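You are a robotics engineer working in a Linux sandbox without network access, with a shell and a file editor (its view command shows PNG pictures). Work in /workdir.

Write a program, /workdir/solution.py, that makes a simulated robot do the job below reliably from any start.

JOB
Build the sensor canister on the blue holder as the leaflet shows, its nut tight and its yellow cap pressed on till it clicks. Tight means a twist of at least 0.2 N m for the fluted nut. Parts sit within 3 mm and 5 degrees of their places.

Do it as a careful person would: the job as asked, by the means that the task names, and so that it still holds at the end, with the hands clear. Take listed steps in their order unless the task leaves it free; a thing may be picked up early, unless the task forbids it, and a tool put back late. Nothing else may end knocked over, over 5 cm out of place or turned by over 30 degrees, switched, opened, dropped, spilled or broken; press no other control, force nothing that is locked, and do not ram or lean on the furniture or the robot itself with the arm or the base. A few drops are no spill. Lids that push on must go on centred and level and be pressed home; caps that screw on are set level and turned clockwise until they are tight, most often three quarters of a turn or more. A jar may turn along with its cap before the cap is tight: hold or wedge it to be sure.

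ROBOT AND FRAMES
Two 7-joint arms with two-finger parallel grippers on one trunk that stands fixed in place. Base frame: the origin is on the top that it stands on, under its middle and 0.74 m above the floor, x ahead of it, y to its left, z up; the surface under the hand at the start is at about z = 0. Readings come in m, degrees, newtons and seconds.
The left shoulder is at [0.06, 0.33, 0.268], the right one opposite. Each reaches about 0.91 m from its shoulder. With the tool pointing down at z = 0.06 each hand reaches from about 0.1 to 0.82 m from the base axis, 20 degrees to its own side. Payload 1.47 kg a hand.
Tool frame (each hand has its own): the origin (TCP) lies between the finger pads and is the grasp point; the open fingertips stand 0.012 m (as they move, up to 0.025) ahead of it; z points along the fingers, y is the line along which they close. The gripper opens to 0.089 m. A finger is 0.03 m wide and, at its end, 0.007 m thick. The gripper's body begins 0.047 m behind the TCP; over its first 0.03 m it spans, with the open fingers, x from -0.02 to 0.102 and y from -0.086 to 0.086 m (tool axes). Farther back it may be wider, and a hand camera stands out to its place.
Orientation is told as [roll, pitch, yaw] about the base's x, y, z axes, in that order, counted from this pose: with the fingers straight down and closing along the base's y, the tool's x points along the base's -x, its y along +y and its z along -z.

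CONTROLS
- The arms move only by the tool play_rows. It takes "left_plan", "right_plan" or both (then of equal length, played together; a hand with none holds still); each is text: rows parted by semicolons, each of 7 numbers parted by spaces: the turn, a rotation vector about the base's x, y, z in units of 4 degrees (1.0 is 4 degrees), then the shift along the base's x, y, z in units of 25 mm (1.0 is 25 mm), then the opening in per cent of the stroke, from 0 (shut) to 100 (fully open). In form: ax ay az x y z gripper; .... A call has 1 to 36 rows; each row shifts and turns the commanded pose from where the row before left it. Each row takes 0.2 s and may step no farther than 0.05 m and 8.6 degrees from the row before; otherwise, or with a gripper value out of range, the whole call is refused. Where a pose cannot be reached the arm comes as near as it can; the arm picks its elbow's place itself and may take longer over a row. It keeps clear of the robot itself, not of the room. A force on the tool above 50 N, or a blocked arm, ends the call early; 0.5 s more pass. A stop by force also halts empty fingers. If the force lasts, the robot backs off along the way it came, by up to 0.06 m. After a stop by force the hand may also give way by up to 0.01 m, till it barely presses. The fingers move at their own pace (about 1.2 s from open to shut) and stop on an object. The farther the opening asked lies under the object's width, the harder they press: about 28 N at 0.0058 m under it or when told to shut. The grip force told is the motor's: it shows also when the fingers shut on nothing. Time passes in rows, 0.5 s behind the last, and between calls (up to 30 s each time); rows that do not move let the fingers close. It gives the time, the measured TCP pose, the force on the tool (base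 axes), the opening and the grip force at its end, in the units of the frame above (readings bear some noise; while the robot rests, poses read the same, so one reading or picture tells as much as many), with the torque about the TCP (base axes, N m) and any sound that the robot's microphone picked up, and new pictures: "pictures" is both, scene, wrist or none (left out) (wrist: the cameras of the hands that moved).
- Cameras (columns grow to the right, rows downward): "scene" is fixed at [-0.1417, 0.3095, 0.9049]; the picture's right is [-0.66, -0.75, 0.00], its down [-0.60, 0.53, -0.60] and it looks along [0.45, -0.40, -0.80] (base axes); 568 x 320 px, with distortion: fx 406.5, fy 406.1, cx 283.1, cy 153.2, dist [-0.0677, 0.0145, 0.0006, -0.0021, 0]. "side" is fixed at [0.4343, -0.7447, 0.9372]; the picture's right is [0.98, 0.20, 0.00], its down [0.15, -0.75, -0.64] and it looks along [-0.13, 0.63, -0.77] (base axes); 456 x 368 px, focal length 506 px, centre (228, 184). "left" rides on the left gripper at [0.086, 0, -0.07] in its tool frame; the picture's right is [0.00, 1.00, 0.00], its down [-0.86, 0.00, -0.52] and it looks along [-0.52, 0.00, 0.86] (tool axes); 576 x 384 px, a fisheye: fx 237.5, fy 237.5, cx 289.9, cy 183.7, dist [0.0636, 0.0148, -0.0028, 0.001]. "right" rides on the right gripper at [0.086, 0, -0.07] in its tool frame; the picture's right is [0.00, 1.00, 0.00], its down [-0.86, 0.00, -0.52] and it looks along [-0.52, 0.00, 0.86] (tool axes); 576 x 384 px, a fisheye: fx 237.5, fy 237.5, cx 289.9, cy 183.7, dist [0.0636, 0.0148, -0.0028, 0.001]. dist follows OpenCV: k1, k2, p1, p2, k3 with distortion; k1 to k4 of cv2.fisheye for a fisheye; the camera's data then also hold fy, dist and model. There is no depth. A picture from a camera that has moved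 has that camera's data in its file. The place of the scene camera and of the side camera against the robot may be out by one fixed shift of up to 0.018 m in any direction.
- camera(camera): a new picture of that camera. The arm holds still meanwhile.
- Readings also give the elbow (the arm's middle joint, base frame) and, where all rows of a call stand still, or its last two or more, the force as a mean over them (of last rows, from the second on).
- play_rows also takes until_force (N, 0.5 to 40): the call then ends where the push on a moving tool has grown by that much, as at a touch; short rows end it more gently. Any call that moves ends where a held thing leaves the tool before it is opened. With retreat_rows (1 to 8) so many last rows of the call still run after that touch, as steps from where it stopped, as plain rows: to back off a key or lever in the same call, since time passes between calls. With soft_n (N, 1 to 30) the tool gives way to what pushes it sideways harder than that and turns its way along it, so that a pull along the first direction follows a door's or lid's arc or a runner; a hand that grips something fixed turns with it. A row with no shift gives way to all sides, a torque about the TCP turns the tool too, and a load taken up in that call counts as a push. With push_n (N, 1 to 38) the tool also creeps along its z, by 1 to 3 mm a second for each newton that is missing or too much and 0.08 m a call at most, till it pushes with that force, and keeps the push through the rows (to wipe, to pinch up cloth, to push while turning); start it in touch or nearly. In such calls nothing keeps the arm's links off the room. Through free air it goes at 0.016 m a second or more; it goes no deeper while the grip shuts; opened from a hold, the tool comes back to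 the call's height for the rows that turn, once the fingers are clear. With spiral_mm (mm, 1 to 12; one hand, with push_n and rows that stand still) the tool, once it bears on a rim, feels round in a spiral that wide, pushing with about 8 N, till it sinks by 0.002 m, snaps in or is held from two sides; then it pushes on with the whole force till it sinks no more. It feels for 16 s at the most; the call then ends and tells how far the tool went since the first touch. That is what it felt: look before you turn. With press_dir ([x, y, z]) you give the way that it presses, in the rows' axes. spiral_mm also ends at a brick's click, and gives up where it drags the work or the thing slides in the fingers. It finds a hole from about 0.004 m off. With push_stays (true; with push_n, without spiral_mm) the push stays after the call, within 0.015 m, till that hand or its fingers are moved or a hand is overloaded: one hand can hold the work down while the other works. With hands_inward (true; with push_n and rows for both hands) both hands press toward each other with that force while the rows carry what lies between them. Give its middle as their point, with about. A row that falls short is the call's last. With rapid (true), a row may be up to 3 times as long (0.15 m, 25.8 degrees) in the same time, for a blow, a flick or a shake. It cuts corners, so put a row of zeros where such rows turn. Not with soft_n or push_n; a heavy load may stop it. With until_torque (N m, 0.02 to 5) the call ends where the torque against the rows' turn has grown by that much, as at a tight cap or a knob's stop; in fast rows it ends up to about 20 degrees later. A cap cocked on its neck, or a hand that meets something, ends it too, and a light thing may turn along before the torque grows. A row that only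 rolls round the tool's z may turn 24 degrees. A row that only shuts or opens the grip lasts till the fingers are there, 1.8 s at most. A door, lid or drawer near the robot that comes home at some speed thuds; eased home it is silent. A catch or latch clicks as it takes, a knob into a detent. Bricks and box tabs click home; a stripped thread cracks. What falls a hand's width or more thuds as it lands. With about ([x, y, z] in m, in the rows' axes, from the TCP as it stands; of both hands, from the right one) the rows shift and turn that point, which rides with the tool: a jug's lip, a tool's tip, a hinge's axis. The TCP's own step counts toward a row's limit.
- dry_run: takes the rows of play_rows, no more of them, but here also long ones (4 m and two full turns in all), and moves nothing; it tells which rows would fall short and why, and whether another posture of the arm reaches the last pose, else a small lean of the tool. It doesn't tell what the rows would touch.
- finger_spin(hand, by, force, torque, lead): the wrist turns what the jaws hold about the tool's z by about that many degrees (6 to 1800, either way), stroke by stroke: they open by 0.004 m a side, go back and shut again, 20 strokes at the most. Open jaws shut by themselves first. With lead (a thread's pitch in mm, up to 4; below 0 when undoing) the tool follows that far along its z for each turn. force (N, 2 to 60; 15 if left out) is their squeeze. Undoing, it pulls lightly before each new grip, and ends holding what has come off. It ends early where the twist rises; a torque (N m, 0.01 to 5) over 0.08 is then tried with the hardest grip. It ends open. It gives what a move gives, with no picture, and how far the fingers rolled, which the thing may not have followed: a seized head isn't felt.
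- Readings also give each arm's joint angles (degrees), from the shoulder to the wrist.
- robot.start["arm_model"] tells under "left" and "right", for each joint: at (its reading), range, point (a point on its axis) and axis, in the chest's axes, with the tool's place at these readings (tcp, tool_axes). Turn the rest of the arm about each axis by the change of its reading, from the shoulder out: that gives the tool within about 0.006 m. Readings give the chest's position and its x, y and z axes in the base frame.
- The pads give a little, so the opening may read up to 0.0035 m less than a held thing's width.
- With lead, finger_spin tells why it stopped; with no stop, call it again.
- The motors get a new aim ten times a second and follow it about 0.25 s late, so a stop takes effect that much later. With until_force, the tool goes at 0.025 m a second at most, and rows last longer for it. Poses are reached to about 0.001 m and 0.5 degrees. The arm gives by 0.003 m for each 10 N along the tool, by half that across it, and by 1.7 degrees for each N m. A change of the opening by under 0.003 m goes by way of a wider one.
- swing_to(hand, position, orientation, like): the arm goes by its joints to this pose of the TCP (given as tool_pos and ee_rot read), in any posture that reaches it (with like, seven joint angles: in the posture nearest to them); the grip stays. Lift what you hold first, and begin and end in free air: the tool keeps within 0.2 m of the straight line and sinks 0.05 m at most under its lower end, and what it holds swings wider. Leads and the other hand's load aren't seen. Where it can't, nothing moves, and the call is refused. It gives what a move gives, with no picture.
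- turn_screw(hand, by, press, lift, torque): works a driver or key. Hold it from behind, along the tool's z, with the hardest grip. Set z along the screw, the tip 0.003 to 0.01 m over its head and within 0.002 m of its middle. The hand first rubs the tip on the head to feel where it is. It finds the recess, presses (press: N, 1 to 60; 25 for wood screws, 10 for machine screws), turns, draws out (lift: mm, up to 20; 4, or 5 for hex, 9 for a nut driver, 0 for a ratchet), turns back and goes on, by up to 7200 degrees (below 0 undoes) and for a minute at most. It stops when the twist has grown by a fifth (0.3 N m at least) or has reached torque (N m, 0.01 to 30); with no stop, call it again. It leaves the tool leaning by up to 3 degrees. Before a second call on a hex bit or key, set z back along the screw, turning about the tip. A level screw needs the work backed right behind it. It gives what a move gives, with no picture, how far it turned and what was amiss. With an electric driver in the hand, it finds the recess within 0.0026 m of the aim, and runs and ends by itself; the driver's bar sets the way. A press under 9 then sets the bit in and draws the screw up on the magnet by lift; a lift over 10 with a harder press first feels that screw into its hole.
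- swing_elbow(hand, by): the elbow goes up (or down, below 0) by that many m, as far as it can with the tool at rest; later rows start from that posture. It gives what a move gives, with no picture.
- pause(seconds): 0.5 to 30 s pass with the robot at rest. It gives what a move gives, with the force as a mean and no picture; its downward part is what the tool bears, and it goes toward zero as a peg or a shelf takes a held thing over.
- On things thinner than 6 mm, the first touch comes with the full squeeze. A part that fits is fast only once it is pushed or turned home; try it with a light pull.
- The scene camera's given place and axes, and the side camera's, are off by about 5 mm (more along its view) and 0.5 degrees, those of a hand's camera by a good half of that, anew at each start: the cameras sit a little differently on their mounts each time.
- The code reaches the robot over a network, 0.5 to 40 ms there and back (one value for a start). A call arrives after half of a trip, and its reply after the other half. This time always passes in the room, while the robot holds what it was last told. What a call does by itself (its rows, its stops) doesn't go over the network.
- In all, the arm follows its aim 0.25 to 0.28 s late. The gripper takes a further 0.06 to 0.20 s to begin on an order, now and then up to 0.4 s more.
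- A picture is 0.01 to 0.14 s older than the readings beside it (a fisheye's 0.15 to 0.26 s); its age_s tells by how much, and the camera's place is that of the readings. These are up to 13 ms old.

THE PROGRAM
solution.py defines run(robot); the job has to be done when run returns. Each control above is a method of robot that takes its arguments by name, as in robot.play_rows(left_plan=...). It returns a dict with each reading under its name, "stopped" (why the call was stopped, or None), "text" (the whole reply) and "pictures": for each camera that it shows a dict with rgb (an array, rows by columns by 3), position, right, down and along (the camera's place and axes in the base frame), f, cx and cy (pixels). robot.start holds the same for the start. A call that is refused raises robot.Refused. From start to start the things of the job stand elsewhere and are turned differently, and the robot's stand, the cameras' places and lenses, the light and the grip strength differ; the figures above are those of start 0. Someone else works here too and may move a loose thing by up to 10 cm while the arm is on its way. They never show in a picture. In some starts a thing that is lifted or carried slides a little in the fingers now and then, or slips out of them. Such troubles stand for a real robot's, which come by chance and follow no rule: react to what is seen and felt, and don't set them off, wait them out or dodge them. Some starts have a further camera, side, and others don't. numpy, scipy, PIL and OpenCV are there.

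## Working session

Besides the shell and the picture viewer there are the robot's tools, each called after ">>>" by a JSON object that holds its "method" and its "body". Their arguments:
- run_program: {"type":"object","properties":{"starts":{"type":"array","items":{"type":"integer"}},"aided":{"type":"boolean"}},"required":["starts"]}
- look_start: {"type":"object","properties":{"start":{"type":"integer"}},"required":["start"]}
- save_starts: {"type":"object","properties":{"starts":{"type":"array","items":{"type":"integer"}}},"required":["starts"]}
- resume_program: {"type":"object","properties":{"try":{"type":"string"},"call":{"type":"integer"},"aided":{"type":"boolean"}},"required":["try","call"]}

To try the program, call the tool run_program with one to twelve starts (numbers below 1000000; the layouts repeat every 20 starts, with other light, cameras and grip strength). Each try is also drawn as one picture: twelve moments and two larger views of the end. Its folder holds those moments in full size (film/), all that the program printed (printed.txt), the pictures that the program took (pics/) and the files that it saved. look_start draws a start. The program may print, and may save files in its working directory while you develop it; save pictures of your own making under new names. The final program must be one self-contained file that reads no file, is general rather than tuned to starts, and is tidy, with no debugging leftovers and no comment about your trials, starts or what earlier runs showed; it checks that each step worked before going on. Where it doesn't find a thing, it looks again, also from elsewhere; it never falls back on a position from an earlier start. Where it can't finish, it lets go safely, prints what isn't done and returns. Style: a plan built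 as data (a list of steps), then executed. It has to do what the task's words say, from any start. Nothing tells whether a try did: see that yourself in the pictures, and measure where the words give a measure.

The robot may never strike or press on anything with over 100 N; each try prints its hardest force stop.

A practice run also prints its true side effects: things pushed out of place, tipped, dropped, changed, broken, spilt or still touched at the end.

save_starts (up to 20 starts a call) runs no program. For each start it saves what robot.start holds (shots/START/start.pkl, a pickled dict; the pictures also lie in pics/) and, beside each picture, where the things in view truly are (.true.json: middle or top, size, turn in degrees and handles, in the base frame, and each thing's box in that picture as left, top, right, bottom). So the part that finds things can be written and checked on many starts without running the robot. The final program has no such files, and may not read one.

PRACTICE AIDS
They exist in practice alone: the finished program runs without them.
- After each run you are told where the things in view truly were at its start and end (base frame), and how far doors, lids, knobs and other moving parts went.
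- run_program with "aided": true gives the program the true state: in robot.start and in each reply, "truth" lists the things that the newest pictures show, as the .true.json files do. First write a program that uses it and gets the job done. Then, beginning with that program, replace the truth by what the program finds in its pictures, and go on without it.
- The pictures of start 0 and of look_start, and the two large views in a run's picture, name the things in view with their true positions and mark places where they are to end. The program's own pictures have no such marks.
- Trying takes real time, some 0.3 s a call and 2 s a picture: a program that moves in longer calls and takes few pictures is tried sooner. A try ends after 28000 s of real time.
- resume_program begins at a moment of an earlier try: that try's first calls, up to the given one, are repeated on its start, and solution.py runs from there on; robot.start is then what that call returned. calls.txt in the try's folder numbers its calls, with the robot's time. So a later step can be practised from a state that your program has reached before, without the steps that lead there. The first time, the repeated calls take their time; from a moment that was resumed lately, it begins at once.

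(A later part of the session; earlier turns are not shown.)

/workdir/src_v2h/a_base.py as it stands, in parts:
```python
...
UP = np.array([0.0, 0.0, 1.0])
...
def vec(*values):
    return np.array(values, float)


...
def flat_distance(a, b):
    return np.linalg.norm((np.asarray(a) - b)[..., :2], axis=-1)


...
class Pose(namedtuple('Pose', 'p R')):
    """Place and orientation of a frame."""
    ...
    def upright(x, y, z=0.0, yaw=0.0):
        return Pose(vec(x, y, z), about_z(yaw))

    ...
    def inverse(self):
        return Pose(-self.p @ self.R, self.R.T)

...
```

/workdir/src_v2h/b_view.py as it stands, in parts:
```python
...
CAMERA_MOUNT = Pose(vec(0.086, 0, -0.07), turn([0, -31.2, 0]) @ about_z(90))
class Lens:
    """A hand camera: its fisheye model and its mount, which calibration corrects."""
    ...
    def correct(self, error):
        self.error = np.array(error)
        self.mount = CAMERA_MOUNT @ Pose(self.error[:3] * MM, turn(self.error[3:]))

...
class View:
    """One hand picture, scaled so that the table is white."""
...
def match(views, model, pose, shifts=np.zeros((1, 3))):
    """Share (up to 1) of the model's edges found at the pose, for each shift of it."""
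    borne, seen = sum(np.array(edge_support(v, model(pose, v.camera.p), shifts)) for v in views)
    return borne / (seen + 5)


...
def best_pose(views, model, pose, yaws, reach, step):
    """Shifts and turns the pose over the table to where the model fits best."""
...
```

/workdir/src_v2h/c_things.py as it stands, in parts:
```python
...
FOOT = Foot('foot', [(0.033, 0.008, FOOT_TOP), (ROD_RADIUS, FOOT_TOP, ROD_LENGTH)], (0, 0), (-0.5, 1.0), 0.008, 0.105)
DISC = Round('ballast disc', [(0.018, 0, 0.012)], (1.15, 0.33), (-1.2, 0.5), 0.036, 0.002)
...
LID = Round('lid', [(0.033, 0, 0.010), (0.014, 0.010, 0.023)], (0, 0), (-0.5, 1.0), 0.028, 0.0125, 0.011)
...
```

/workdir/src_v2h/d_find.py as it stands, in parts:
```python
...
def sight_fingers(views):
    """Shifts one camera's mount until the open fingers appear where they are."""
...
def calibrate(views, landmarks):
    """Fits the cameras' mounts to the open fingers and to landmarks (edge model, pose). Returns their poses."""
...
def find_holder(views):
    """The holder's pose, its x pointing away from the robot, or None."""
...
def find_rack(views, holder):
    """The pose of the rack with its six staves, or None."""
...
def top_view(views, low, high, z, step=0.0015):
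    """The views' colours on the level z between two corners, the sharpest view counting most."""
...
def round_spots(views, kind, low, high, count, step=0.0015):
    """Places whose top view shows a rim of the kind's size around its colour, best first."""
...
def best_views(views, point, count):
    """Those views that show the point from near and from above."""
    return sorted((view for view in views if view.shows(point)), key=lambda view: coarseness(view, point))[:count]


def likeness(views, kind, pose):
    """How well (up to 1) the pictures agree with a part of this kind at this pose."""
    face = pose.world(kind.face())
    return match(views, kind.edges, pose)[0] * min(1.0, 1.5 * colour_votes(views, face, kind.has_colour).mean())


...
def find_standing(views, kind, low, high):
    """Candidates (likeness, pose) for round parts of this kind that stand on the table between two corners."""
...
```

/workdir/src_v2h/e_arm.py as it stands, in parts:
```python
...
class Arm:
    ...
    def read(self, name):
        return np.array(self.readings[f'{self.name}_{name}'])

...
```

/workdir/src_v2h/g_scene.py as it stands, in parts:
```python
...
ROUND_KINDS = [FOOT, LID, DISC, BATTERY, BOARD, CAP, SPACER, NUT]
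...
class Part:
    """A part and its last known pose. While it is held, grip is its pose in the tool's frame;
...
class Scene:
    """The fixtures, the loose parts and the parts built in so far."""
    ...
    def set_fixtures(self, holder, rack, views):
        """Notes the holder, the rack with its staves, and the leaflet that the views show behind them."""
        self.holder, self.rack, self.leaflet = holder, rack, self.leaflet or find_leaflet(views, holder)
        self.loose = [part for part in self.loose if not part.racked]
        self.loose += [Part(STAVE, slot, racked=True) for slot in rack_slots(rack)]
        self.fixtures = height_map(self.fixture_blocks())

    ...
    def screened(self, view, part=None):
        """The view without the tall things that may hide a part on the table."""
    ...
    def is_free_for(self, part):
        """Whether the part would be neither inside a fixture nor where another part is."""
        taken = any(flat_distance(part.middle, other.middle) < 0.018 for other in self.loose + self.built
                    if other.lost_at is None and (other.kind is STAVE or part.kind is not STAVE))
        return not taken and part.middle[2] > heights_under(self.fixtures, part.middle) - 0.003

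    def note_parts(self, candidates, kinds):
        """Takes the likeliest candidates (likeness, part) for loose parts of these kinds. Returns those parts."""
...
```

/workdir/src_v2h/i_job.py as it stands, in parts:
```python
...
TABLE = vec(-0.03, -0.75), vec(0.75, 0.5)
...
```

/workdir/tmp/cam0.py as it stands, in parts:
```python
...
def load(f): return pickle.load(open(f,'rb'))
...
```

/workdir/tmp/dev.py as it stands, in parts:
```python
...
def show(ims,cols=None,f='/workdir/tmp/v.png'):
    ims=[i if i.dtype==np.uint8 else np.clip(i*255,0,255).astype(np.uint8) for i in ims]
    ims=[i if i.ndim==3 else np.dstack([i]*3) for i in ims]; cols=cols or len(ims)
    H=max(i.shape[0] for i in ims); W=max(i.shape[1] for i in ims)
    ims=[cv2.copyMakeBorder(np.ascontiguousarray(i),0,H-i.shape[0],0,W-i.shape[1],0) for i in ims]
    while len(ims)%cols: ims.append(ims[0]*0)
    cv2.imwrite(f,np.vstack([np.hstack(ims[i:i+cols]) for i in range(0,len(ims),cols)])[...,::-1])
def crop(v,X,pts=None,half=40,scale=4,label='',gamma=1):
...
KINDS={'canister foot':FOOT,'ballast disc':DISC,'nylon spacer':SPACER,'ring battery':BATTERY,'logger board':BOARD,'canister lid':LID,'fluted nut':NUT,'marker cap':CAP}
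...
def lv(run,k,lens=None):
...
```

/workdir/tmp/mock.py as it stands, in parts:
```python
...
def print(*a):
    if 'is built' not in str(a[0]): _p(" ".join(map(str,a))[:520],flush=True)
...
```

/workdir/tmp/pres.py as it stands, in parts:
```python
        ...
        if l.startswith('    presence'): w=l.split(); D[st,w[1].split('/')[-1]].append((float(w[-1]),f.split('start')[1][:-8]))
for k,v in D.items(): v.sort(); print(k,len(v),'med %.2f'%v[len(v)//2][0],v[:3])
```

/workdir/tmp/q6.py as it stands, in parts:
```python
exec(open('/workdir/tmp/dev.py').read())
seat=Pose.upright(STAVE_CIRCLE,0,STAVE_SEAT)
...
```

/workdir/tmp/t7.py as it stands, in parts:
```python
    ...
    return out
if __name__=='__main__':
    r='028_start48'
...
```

View /workdir/runs/030_start117/film.png

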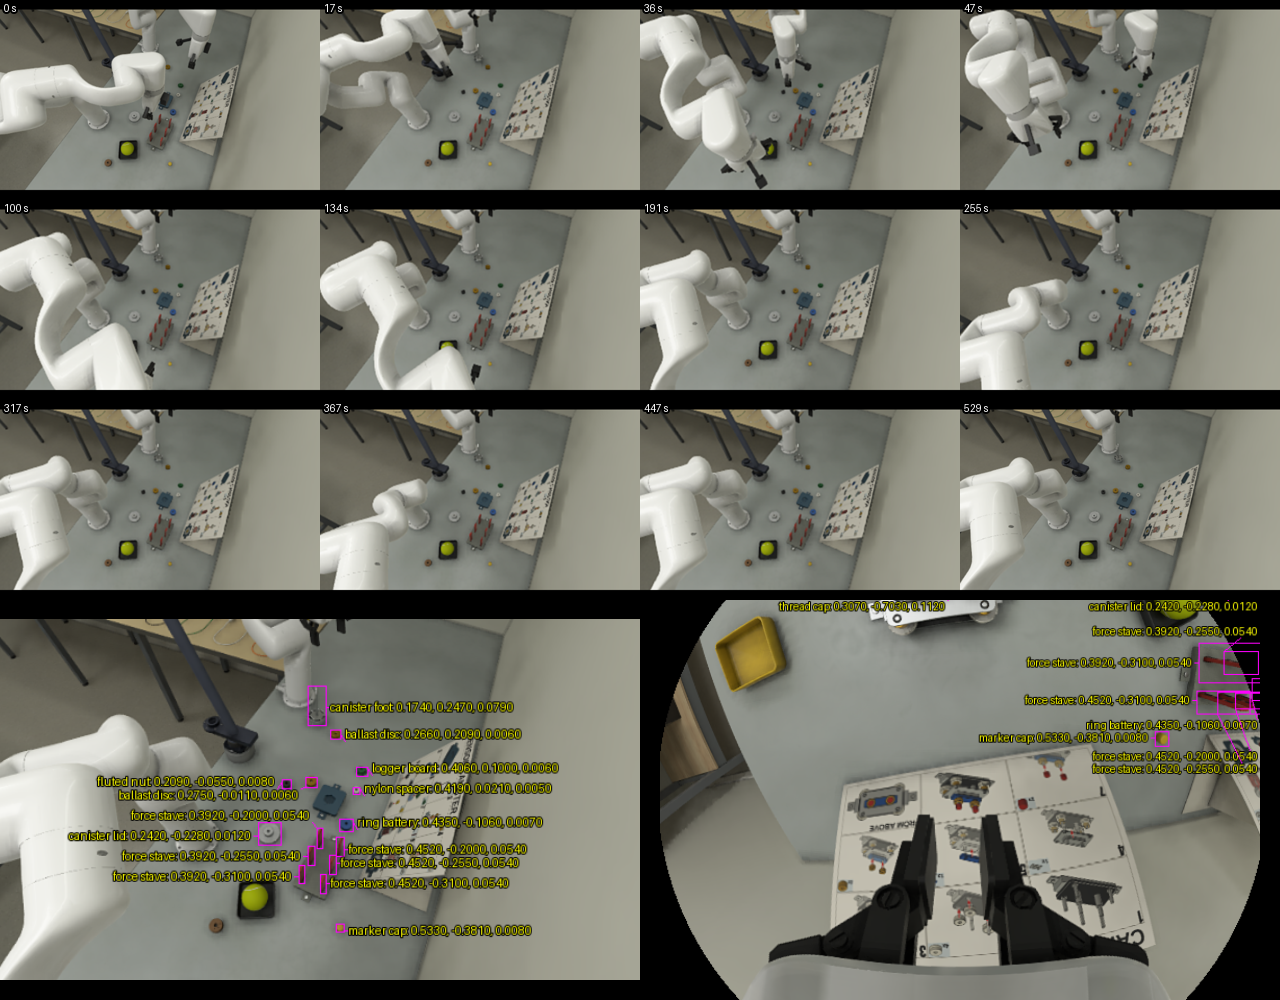

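```bash
cd /workdir; cat >> tmp/dev.py <<'E'
import json
def pic_views(run,names,lenses=None,gap=0.089):
    """Views from the pics/ folder of a clean run (tool pose from the camera's given pose)."""
    lenses={} if lenses is None else lenses; out=[]
    for n in names:
        f=glob.glob(f'/workdir/runs/{run}/pics/{n:03d}_*.json')[0]; h=f.split('_')[-1][:-5]; p=json.load(open(f)); rgb=cv2.imread(f[:-4]+'png')[...,::-1].copy()
        if h not in lenses: lenses[h]=Lens(p)
        t=Pose(np.array(p['position']),Rotation.from_matrix(np.array([p[k] for k in ('right','down','along')]).T).as_matrix())@CAMERA_MOUNT.inverse()
        v=View(lenses[h],rgb,t,gap); v.rgb=rgb; out.append(v)
    return out
def pic_ids(run): return sorted(int(os.path.basename(f)[:3]) for f in glob.glob(f'/workdir/runs/{run}/pics/*.json') if not os.path.basename(f).startswith('000'))
SH=[vec(0.06,0.33,0.268),vec(0.06,-0.33,0.268)]
def replay_survey(views):
    sc=Scene(SH)
    for lens in dict.fromkeys(v.lens for v in views): sight_fingers([v for v in views if v.lens is lens])
    holder=find_holder(views); rack=find_rack(views,holder)
    sc.set_fixtures(*calibrate(views,[(holder_edges,holder),(rack_edges,rack)]),views)
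    return sc
E
cat > tmp/q7.py <<'E'
exec(open('/workdir/tmp/dev.py').read())
run='030_start117'; ids=pic_ids(run); print(ids)
V=pic_views(run,ids[:6]); sc=replay_survey(V); O=[sc.screened(v) for v in V]
print([l.error for l in dict.fromkeys(v.lens for v in V)], sc.holder.p, sc.leaflet.p)
F=vec(0.174,0.247,0)
for kind in (FOOT,LID):
    print(kind.name,[(round(float(s),2),(p.p[:2]*1000).round()) for s,p in find_standing(O,kind,*TABLE)])
print([(p.p[:2]*1000).round() for p in round_spots(O,FOOT,*TABLE,15)])
near=best_views(O,F+UP*0.028,4); print([O.index(v) for v in near])
pose=best_pose(near,FOOT.edges,Pose.upright(*F[:2]),range(0,60,5),0.003,0.001); print(pose.p,pose.yaw,likeness(near,FOOT,pose),[match([v],FOOT.edges,pose) for v in near])
tv=np.exp(top_view(O,F[:2]-0.09,F[:2]+0.09,0.028))
show([crop(v,F+UP*0.03,None,45,3,str(i)) for i,v in enumerate(V)]+[cv2.resize(tv*0.6,(270,270))],4)
E
python tmp/q7.py
```

```text
[2, 5, 7, 10, 12, 15, 18, 20, 25, 27, 30, 32, 35, 37, 40, 42, 45, 48, 51, 55, 60, 62, 65, 68, 70, 73, 78, 82, 85, 87, 91, 100, 104, 107, 109, 112, 116, 119, 122, 124, 127, 129, 141, 144, 146, 149, 153, 157, 160, 163, 166, 168, 170, 174]
[array([ 1.81,  1.32,  4.08, -0.34,  0.22,  0.23]), array([-2.82, -0.31, -7.61, -0.55,  0.71,  0.18])] [ 0.36 -0.05  0.  ] [ 0.53 -0.04  0.  ]
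foot [(0.18, array([ 243., -222.])), (0.18, array([181., 250.])), (0.01, array([ 618., -636.])), (0.02, array([ 739., -237.])), (0.07, array([ 674., -228.]))]
lid [(0.61, array([ 241., -228.])), (0.16, array([177., 255.])), (0.05, array([ 625., -645.])), (0.02, array([ 558., -559.])), (0.2, array([ 686., -231.]))]
[array([ 243., -224.]), array([183., 250.]), array([ 618., -634.]), array([ 736., -240.]), array([ 674., -234.]), array([ 326., -710.]), array([ 552., -549.]), array([ 736., -177.]), array([ 736., -230.]), array([  80., -294.]), array([ 84., 297.]), array([  93., -306.]), array([748., 300.]), array([412.,  99.]), array([ 549., -638.])]
[3, 2, 4]
[0.17 0.25 0.  ] 0.6256843616102921 0.46234545463194343 [array([0.54]), array([0.53]), array([0.3])]
```

View /workdir/tmp/v.png

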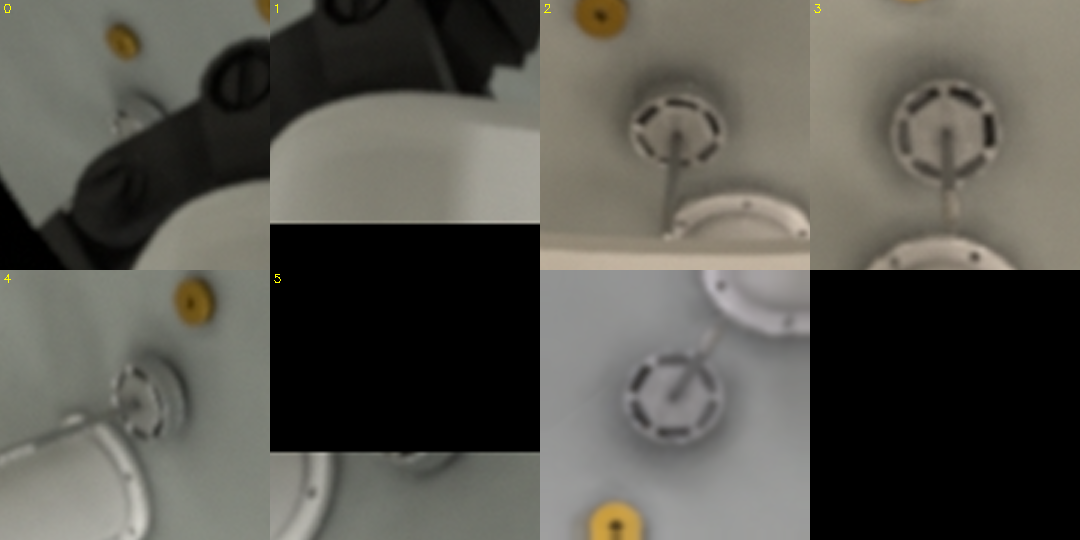

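```bash
cd /workdir; cat > tmp/t8.py <<'E'
# survey regression: python tmp/t8.py [prep]
exec(open('/workdir/tmp/dev.py').read())
from multiprocessing import Pool
def truth_of(n):
    T={}
    for f in glob.glob(f'/workdir/shots/{n%20}/**/*.true.json',recursive=True):
        J=json.load(open(f))
        for t in (J if isinstance(J,list) else J['things']):
            c=t.get('middle') or t.get('centre')
            if t['name'] in KINDS: T[(t['name'],round(c[0],2),round(c[1],2))]=(KINDS[t['name']].name,np.array(c))
    return list(T.values())
def survey_views(run):
    fs=sorted(glob.glob(f'/workdir/runs/{run}/v*.pkl'))[:6]
    if not fs: return pic_views(run,pic_ids(run)[:6])
    L={}; V=[]
    for f in fs:
        d=pickle.load(open(f,'rb')); L.setdefault(d['hand'],Lens(d['lens'])); V.append(lv(run,int(f[-7:-4]),L[d['hand']]))
    return V
CACHE='/workdir/tmp/survey_cache'; os.makedirs(CACHE,exist_ok=True)
def prepared(run):
    V=survey_views(run); f=f'{CACHE}/{run}.pkl'; lenses=list(dict.fromkeys(v.lens for v in V))
    if not os.path.exists(f):
        sc=replay_survey(V); pickle.dump(([l.error for l in lenses],tuple(sc.holder),tuple(sc.rack),sc.leaflet and tuple(sc.leaflet)),open(f,'wb'))
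    E,h,r,l=pickle.load(open(f,'rb'))
    for lens,e in zip(lenses,E): lens.correct(e)
    sc=Scene(SH); sc.leaflet=l and Pose(*l); sc.set_fixtures(Pose(*h),Pose(*r),V); return sc,V
def one(run):
    sc,V=prepared(run); O=[sc.screened(v) for v in V]; T=truth_of(int(run.split('start')[1])); res={}; t0=time.process_time(); C=[]
    for kind in ROUND_KINDS:
        F=find_standing(O,kind,*TABLE); mine=[c for n,c in T if n==kind.name]; C+=[(s,Part(kind,p)) for s,p in F]
        res[kind.name]=(min([max([s for s,p in F if flat_distance(p.p,c)<0.005],default=0) for c in mine],default=np.nan), max([s for s,p in F if all(flat_distance(p.p,c)>0.02 for n,c in T) and sc.is_free_for(Part(kind,p))],default=0))
    parts=sc.note_parts(C,ROUND_KINDS+[DISC]); ok=sum(any(n==p.kind.name and flat_distance(p.pose.p,c)<0.005 for n,c in T) for p in parts)
    return run,res,ok,time.process_time()-t0
ALL=[r for r in sorted(os.listdir('/workdir/runs')) if r[:3]>='019' and r[:3] not in('020','021','023') and (glob.glob(f'/workdir/runs/{r}/v002.pkl') or r[:3]>='030')]
if __name__=='__main__':
    with Pool(2) as P: R=P.map(one,ALL,1)
    print(len(R),'cpu',np.mean([r[3] for r in R]).round(1),'bad',[(r[0],r[2]) for r in R if r[2]<9])
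    for k in ROUND_KINDS:
        a=np.array([r[1][k.name] for r in R]); i=np.nanargmin(a[:,0]); print('%-13s'%k.name,'true',np.sort(a[:,0])[:5].round(2),'med %.2f'%np.nanmedian(a[:,0]),R[i][0],'false',np.sort(a[:,1])[-3:].round(2),'min margin %.2f'%np.nanmin(a[:,0]-a[:,1]))
E
ls shots/17 shots/17/* | head -20 | tr '\n' ' '; head -c 400 shots/17/pics/*scene.true.json; echo; time python tmp/t8.py
```

```text
shots/17/start.pkl  shots/17: pics start.pkl  shots/17/pics: 000_left.json 000_left.png 000_left.true.json 000_right.json 000_right.png 000_right.true.json 000_scene.json 000_scene.png 000_scene.true.json 000_side.json 000_side.png 000_side.true.json {"time_s": 0.0, "things": [{"name": "canister foot", "centre": [0.174, 0.247, 0.079], "size": [0.066, 0.066, 0.157], "yaw": 90.0, "tilt": 0, "foot_top_z": [0.0, 0.157], "box": [250, 216, 287, 288]}, {"name": "ballast disc", "centre": [0.266, 0.209, 0.006], "size": [0.036, 0.036, 0.012], "yaw": 88.0, "tilt": 0, "foot_top_z": [0.0, 0.012], "box": [219, 238, 239, 257]}, {"name": "ballast disc", "cent
82 cpu 2.8 bad [('028_start57', 8), ('030_start117', 8)]
foot          true [0.   0.   0.54 0.54 0.54] med 0.66 028_start57 false [0.1  0.11 0.12] min margin -0.08
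lid           true [0.58 0.59 0.6  0.61 0.61] med 0.68 030_start116 false [0.21 0.21 0.21] min margin 0.39
ballast disc  true [0.63 0.72 0.73 0.75 0.75] med 0.85 030_start116 false [0.08 0.09 0.11] min margin 0.62
battery       true [0.67 0.69 0.7  0.71 0.72] med 0.88 019_start2 false [0.02 0.02 0.03] min margin 0.67
logger board  true [0.69 0.7  0.71 0.71 0.71] med 0.78 030_start116 false [0. 0. 0.] min margin 0.69
cap           true [0.74 0.75 0.75 0.75 0.76] med 0.80 029_start67 false [0.09 0.09 0.16] min margin 0.61
spacer        true [0.62 0.72 0.73 0.79 0.81] med 0.89 028_start52 false [0.58 0.58 0.6 ] min margin 0.21
nut           true [0.85 0.86 0.87 0.87 0.87] med 0.92 022_start26 false [0.33 0.34 0.35] min margin 0.54
real	3m48.797s
user	7m16.157s
sys	0m15.168s
```

```bash
cd /workdir && md5sum solution.py && wc -l src/*.py && cat src/d_find.py
```

```text
99e9067d123b20471329944c9aba7f77  solution.py
   154 src/a_base.py
   199 src/b_view.py
   221 src/c_things.py
   342 src/d_find.py
   201 src/e_arm.py
    66 src/f_space.py
   115 src/g_scene.py
   381 src/h_pilot.py
   415 src/i_job.py
  2094 total


# ---------------------------------------------------------------- finding things

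def work_area(step, z=0.0):
    return grid(np.arange(-0.05, 0.8, step), np.arange(-0.8, 0.55, step), [z])[:, :, 0]


def colour_votes(views, points, test):
    """Share of the views in which the colour at each point passes the test."""
    seen = np.array([v.shows(points) for v in views])
    passed = np.array([test(v.colours(points)) for v in views])
    return (passed & seen).sum(0) / (seen.sum(0) + 0.5)


def sight_fingers(views):
    """Shifts one camera's mount until the open fingers appear where they are."""
    views, lens = [v.unmasked() for v in views], views[0].lens
    for reach, step in ((9, 1.0), (1, 0.25)):
        steps = np.arange(-reach, reach + step / 2, step)
        errors = grid(steps, steps, steps).reshape(-1, 3)
        score = sum(edge_support(v, finger_edges(v.tool, None), -errors * MM @ (v.tool @ CAMERA_MOUNT).R.T, 0.3)[0]
                    for v in views[:2])
        lens.correct(lens.error + np.r_[errors[score.argmax()], 0, 0, 0])


def calibrate(views, landmarks):
    """Fits the cameras' mounts to the open fingers and to landmarks (edge model, pose). Returns their poses."""
    lenses = list(dict.fromkeys(v.lens for v in views))
    spread = np.r_[np.tile([5, 5, 5, 0.5, 0.5, 0.5], len(lenses)), np.tile([20, 20, 5], len(landmarks))]
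    x = np.concatenate([lens.error for lens in lenses] + [np.zeros(3 * len(landmarks))])

    def poses_of(y):
        for k, lens in enumerate(lenses):
            lens.correct(y[6 * k:6 * k + 6])
        return [Pose(pose.p + vec(dx, dy, 0) * MM, about_z(yaw) @ pose.R)
                for (_, pose), (dx, dy, yaw) in zip(landmarks, y[6 * len(lenses):].reshape(-1, 3))]

    for reach in (3, 1.5, 1.5):
        poses, sightings = poses_of(x), []
        for view in views:
            shapes = [model(pose, view.camera.p) for (model, _), pose in zip(landmarks, poses)]
            fingers = finger_edges(view.tool, None)
            found = zip(nearest_edges(view, join(*shapes), reach), nearest_edges(view.unmasked(), fingers, reach))
            sightings.append((view, [pose.local(e.points) for pose, e in zip(poses, shapes)], fingers.points,
                              *map(np.concatenate, found)))

        def misses(y):
            at, parts = poses_of(y), [y / spread]
            for view, local_points, finger_points, uv, normals, weights in sightings:
                points = np.concatenate([pose.world(p) for pose, p in zip(at, local_points)] + [finger_points])
                parts.append(((view.project(points) - uv) * normals).sum(1) * weights)
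            return np.concatenate(parts)

        x = least_squares(misses, x, loss='soft_l1', f_scale=0.3, x_scale=spread, max_nfev=8).x
    return poses_of(x)


def coloured_patch(views, test, z, width):
    """Middle of the square of this width on the level z that shows most of a colour, and that share."""
    points = work_area(0.005, z)
    votes = ndimage.uniform_filter(colour_votes(views, points, test) ** 2, int(width / 0.005))
    return points[votes >= 0.9 * votes.max()].mean(0), votes.max()


def find_holder(views):
    """The holder's pose, its x pointing away from the robot, or None."""
    middle, share = coloured_patch(views, is_holder_blue, HOLDER_TOP, 0.065)
    near = best_views(views, middle, 3)
    if share < 0.2 or not near:
        return None
    pose = best_pose(near, holder_edges, Pose.upright(*middle[:2]), range(-72, 108, 6), 0.016, 0.002)
    return pose if match(near, holder_edges, pose)[0] > 0.35 else None


def find_rack(views, holder):
    """The pose of the rack with its six staves, or None."""
    middle, _ = coloured_patch(views, STAVE.has_colour, 0.09, 0.15)
    near = best_views(views, middle, 4)
    if not near:
        return None
    pose = best_pose(near, rack_edges, Pose.upright(*middle[:2], 0, holder.yaw), (0, 90), 0.045, 0.003)
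    return pose if match(near, rack_edges, pose)[0] > 0.25 else None


def find_leaflet(views, holder):
    """The pose of the leaflet that stands behind the holder, or None."""
    def lower_edge(pose, eye):
        return moved(line([0, -0.15, 0], [0, 0.15, 0], 30), pose)

    def slide(model, pose, axis, distances):
        shifts = np.outer(distances, pose.R[:, axis])
        scores = match(views, model, pose, shifts)
        return pose.shifted(shifts[scores.argmax()]), scores.max()

    pose, _ = max((slide(lower_edge, holder @ Pose.upright(0, 0, 0, yaw), 0, np.arange(0.07, 0.3, 0.0015))
                   for yaw in np.arange(-15, 15.1, 0.75)), key=lambda trial: trial[1])
    pose, _ = slide(leaflet_edges, pose, 1, np.arange(-0.25, 0.25, 0.0015))
    pose = best_pose(views, leaflet_edges, pose, [0], 0, 1)
    return pose if match(views, leaflet_edges, pose)[0] > 0.3 else None


def bare_table(view):
    """Mask of the pixels that show the empty table."""
    image = np.log(cv2.GaussianBlur(view.image, (0, 0), 1.0))
    slope = np.hypot(cv2.Sobel(image, -1, 1, 0), cv2.Sobel(image, -1, 0, 1)).max(-1) / 8
    tint = cv2.blur(np.ptp(cv2.blur(image, (3, 3)), axis=-1), (3, 3))
    regions, _ = ndimage.label(ndimage.binary_erosion((slope < 0.03) & (tint < 0.08) & (view.open > 0)))
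    sizes = np.bincount(regions.ravel())
    sizes[0] = 0
    return ndimage.binary_dilation(regions == sizes.argmax()).astype(np.uint8)


def clutter_heights(views, cells, levels):
    """How high things may stand on each cell: up to the first level that a sight of the bare table crosses."""
    masks = [bare_table(v) for v in views]
    heights, hidden = np.zeros(len(cells)), np.arange(len(cells))
    for level, above in zip(levels, levels[1:]):
        points = cells[hidden] + UP * level
        hidden = hidden[sum(sample(mask, v.project(points), cv2.INTER_NEAREST) for v, mask in zip(views, masks)) == 0]
        heights[hidden] = above
    return heights


def top_view(views, low, high, z, step=0.0015):
    """The views' colours on the level z between two corners, the sharpest view counting most."""
    shape = np.ceil((high - low) / step / 8).astype(int) * 8
    coarse = grid(*(low[k] + (np.arange(0, shape[k], 8) + 3.5) * step for k in (0, 1)), [z])[:, :, 0]
    total, weight = np.zeros((*shape, 3), np.float32), np.full((*shape, 1), 1e-9, np.float32)
    for view in views:
        sight = view.camera.p - coarse
        sharpness = np.maximum(sight[..., 2], 0) / np.linalg.norm(sight, axis=-1) ** 3
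        uv, w = (cv2.resize(a.astype(np.float32), tuple(shape[::-1])) for a in (view.project(coarse), sharpness ** 4))
        w = (w * sample(cv2.erode(view.open, None).astype(np.float32), uv))[..., None]
        total += w * sample(view.image, uv)
        weight += w
    return np.log(total / weight + 1e-3)


def edge_directions(log_image, faint):
    """Twice the direction across the edge at each pixel, as complex numbers (rows are the real axis) that are
    short where the edge is faint."""
    gradient = cv2.Sobel(log_image, -1, 0, 1) / 8 + 1j * cv2.Sobel(log_image, -1, 1, 0) / 8
    return (gradient ** 2).sum(-1) / ((np.abs(gradient) ** 2).sum(-1) + faint)


def peaks(score, spacing, least, count):
    """Indices of the highest peaks of a map."""
    cells = np.argwhere((score == ndimage.maximum_filter(score, spacing)) & (score > least))
    return cells[np.argsort(-score[tuple(cells.T)])[:count]]


def round_spots(views, kind, low, high, count, step=0.0015):
    """Places whose top view shows a rim of the kind's size around its colour, best first."""
    image = top_view(views, low, high, kind.body[2], step)
    direction, radius = edge_directions(image, 0.002), kind.radius / step
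    z = grid(*[np.arange(-int(radius) - 3, int(radius) + 4)] * 2) @ [1, 1j]
    band = np.exp(-0.5 * (np.abs(z) - radius) ** 2)
    rim = band / band.sum() * unit(z[..., None].view(float)).view(complex)[..., 0] ** 2
    score = sum(cv2.filter2D(np.float32(part(direction)), -1, np.float32(part(rim))) for part in (np.real, np.imag))
    inside = np.float32((np.abs(z) < radius) & (np.abs(z) >= BORE / step))
    score *= np.sqrt(cv2.filter2D(np.float32(kind.has_colour(image)), -1, inside / inside.sum()).clip(0))
    return [Pose.upright(*(low + cell * step)) for cell in peaks(score, 11, 0.15, count)]


def coarseness(view, point):
    sight = view.camera.p - point
    return np.linalg.norm(sight) ** 3 / max(sight[2], 1e-3)


def best_views(views, point, count):
    """Those views that show the point from near and from above."""
    return sorted((view for view in views if view.shows(point)), key=lambda view: coarseness(view, point))[:count]


def likeness(views, kind, pose):
    """How well (up to 1) the pictures agree with a part of this kind at this pose."""
    face = pose.world(kind.face())
    return match(views, kind.edges, pose)[0] * min(1.0, 1.5 * colour_votes(views, face, kind.has_colour).mean())


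def presence(view, kind, pose):
    """A rating that passes 0.45 where a part is at the pose expected for it, even in the hand's shadow."""
    colour = colour_votes([view], pose.world(kind.face()), kind.has_colour).mean()
    return match([view], kind.edges, pose)[0] + 0.3 * colour


def find_standing(views, kind, low, high):
    """Candidates (likeness, pose) for round parts of this kind that stand on the table between two corners."""
    found = []
    for pose in round_spots(views, kind, low, high, 5):
        near = best_views(views, pose.p + UP * kind.body[2], 4)
        if near:
            pose = best_pose(near, kind.edges, pose, range(0, 60, 5) if kind is FOOT else [0], 0.003, 0.001)
            found.append((likeness(near, kind, pose), pose))
    return found


def resting(kind, rotation, place):
    """The pose in which a part of this orientation has its middle over the place and its lowest point on it."""
    lowest = (np.vstack(kind.blocks()) @ rotation[2]).min()
    return Pose(place - (*(rotation @ kind.middle)[:2], lowest), rotation)


def other_end(kind, pose):
    return pose @ Pose(UP * kind.height, turn([180, 0, 0]))


def body_spots(views, kind, places, count):
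    """Of a grid of places, those over which the views show the body of a round part, flat or on its side."""
    def body_edges(pose, eye):
        return moved(in_sight(drum_edges(*kind.body, pose.local(eye)), pose.local(eye), [kind.body]), pose)

    fields = [edge_directions(np.log(view.image), 0.001) * view.open for view in views]
    fields = [cv2.GaussianBlur(np.float32(np.dstack([field.real, field.imag])), (0, 0), 0.8) for field in fields]
    colour = ndimage.uniform_filter(colour_votes(views, places + UP * kind.radius / 2, kind.has_colour), 5)
    likely, score = (colour > 0.25) & (places[..., 2] < 0.03), np.zeros(colour.shape)
    tiles = grid(*map(np.arange, colour.shape)) // 32 @ [1000, 1]
    for tile in np.unique(tiles[likely]):
        cells = likely & (tiles == tile)
        centre = places[cells].mean(0)
        near = sorted(zip(views, fields), key=lambda pair: coarseness(pair[0], centre))[:4]
        for rotation in [leaning(0, 0), leaning(0, 180)] + [leaning(yaw, 90) for yaw in range(0, 180, 12)]:
            borne, total = 0, 5
            for view, field in near:
                edges = body_edges(resting(kind, rotation, centre), view.camera.p)
                normals = view.edges_in_picture(edges.points, edges.tangents)[1] @ [1j, 1]
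                found = sample(field, view.project(edges.points + (places[cells] - centre)[:, None])) @ [1, 1j]
                borne, total = borne + (found / normals ** 2).real @ edges.weights, total + edges.weights.sum()
            score[cells] = np.maximum(score[cells], borne / total)
    return places[tuple(peaks(score, 7, 0.4 * score.max(), count).T)]


def resting_pose(views, kind, place):
    """The pose of a round part that rests in some way about this place."""
    def likeliest(poses):
        return sorted(poses, key=lambda pose: -evidence(views, kind.edges, pose))

    def fitted(pose):
        return fit_freely(views, kind.edges, pose, pose.world(kind.middle), 0.3, 1)

    rests = [best_shift(views, kind.edges, resting(kind, rotation, place), 0.003, 0.0015)[0]
             for rotation in kind.rests()]
    best = likeliest(map(fitted, likeliest(rests)[:5]))[0]
    if kind is FOOT and best.lean > 50:
        pivot, across = best.world(kind.middle), unit(np.cross(UP, best.R[:, 2]))
        best = likeliest(best.turned(UP * a + across * b, pivot) for a, b in product(range(-6, 7), range(-10, 11)))[0]
        best = fitted(likeliest(best @ Pose.upright(0, 0, 0, roll) for roll in range(0, 60, 6))[0])
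    return best


def is_mere_line(views, kind, pose):
    """Whether what looks like a part on its side is a piece of straight edges that run on beside it."""
    beside = match(views, kind.edges, pose, circle(2 * kind.radius, 0, 72).points).max()
    return 50 < pose.lean < 130 and beside > 0.7 * match(views, kind.edges, pose)[0]


def find_resting(views, kind, places):
    """Candidates (likeness, pose) for round parts of this kind that rest in any way on a grid of places."""
    found = []
    for place in body_spots(views, kind, places, 6):
        near = best_views(views, place, 4)
        pose = near and resting_pose(near, kind, place)
        if pose and not is_mere_line(near, kind, pose):
            found.append((likeness(near, kind, pose), pose))
    return found


def red_lumps(views, low, high, count):
    """Points of the largest lumps that the views agree to be of the staves' colour."""
    step = max(0.003, (high - low).max() / 250)
    points = grid(*(np.arange(a, b, step) for a, b in zip([*low, step], [*high, 0.11])))
    solid, seen = np.ones(points.shape[:3], bool), np.zeros(points.shape[:3], int)
    for view in views:
        coloured = STAVE.has_colour(np.log(view.image))
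        verdict = sample(view.open * np.uint8(2 - coloured), view.project(points[solid]), cv2.INTER_NEAREST)
        seen[solid] += verdict == 1
        solid[solid] = verdict < 2
    solid &= seen >= 2
    labels = ndimage.label(ndimage.binary_dilation(solid, iterations=3))[0] * solid
    sizes = np.bincount(labels.ravel())[1:]
    return [points[labels == index + 1] for index in np.argsort(-sizes)[:count] if sizes[index] > 15]


def pads_in_front(views, pose):
    """Whether a stave at this pose has its dark pads on the side of its x."""
    frontal = np.array([unit(pose.local(view.camera.p) - STAVE.middle)[0] for view in views])
    dark = np.array([1 - STAVE.has_colour(view.colours(pose.world(STAVE_PADS))).mean() for view in views])
    return (dark - 0.5) @ frontal ** 3 > 0


def stave_trials(views, lump):
    """Poses (with their ratings) for a stave that lies along a lump, turned about its length in every way."""
    middle = lump.mean(0)
    axis = np.linalg.svd(lump - middle, full_matrices=False)[2][0]
    along = leaning(bearing(axis), bearing([axis[2], np.hypot(*axis[:2])]))
    return [best_shift(views, STAVE.edges, Pose(middle - rotation @ STAVE.middle, rotation), 0.006, 0.002,
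                       np.arange(-0.012, 0.0061, 0.002))
            for roll in range(0, 360, 15) for rotation in [along @ about_z(roll)]]


def fit_stave(views, pose):
    """Refines a stave's pose, with its pads on the right side and its origin at its lower end."""
    middle = pose.world(STAVE.middle)
    pose = fit_freely(views, STAVE.edges, pose, middle, 5, 10)
    if not pads_in_front(views, pose):
        pose = fit_freely(views, STAVE.edges, pose @ Pose.upright(0, 0, 0, 180), middle, 5, 10)
    return other_end(STAVE, pose) if pose.lean > 90 else pose


def find_staves(views, low, high):
    """Candidates (likeness, pose) for staves that rest in any way between two corners."""
    found = []
    for lump in red_lumps(views, low, high, 5):
        near, (levels, sizes) = best_views(views, lump.mean(0), 3), np.unique(lump[:, 2], return_counts=True)
        widest_layer = lump[lump[:, 2] == levels[sizes.argmax()]]
        for points in (lump, widest_layer) if near else ():
            trials = sorted(stave_trials(near, points), key=lambda trial: -trial[1])
            poses = [fit_stave(near, pose) for pose, _ in trials[:3]]
            found += [(likeness(near, STAVE, pose), pose) for pose in poses]
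    return found


def held_stave_turn(view, pose):
    """The angle by which a held stave has turned about the fingers' line of closing, from where its colour ends."""
    def contrast(angle):
        c = view.colours(pose.turned(pose.R[:, 0] * angle, pose.world(STAVE.middle)).world(end))
        return (c[:, 0] - c[:, 1]) @ np.sign(end[:, 2])

    side = np.sign(pose.local(view.camera.p)[1])
    end = grid([-2, -1, 0], [8.3 * side], [-2, -1, 1, 2]).reshape(-1, 3) * MM
    angle = max(np.arange(-14, 14.1, 0.5), key=contrast)
    return angle if abs(angle) > 3 and contrast(angle) > 1.8 else 0.0


def fit_held_stave(view, pose):
    """The pose of a stave that hangs from the fingers, corrected for how it sits and leans between them."""
    def pose_of(x):
        return pose.turned(pose.R[:, 1] * x[1], pose.world(UP * 0.09)).shifted((pose.R[:, 0] * x[0] + UP * x[2]) * MM)

    fitted = pose_of(fit_edges([view], STAVE.edges, pose_of, vec(1, 1, 3), (3, 1.5)) * (1, 1, 0))
    return fitted.turned(fitted.R[:, 0] * held_stave_turn(view, fitted), fitted.world(STAVE.middle))
```

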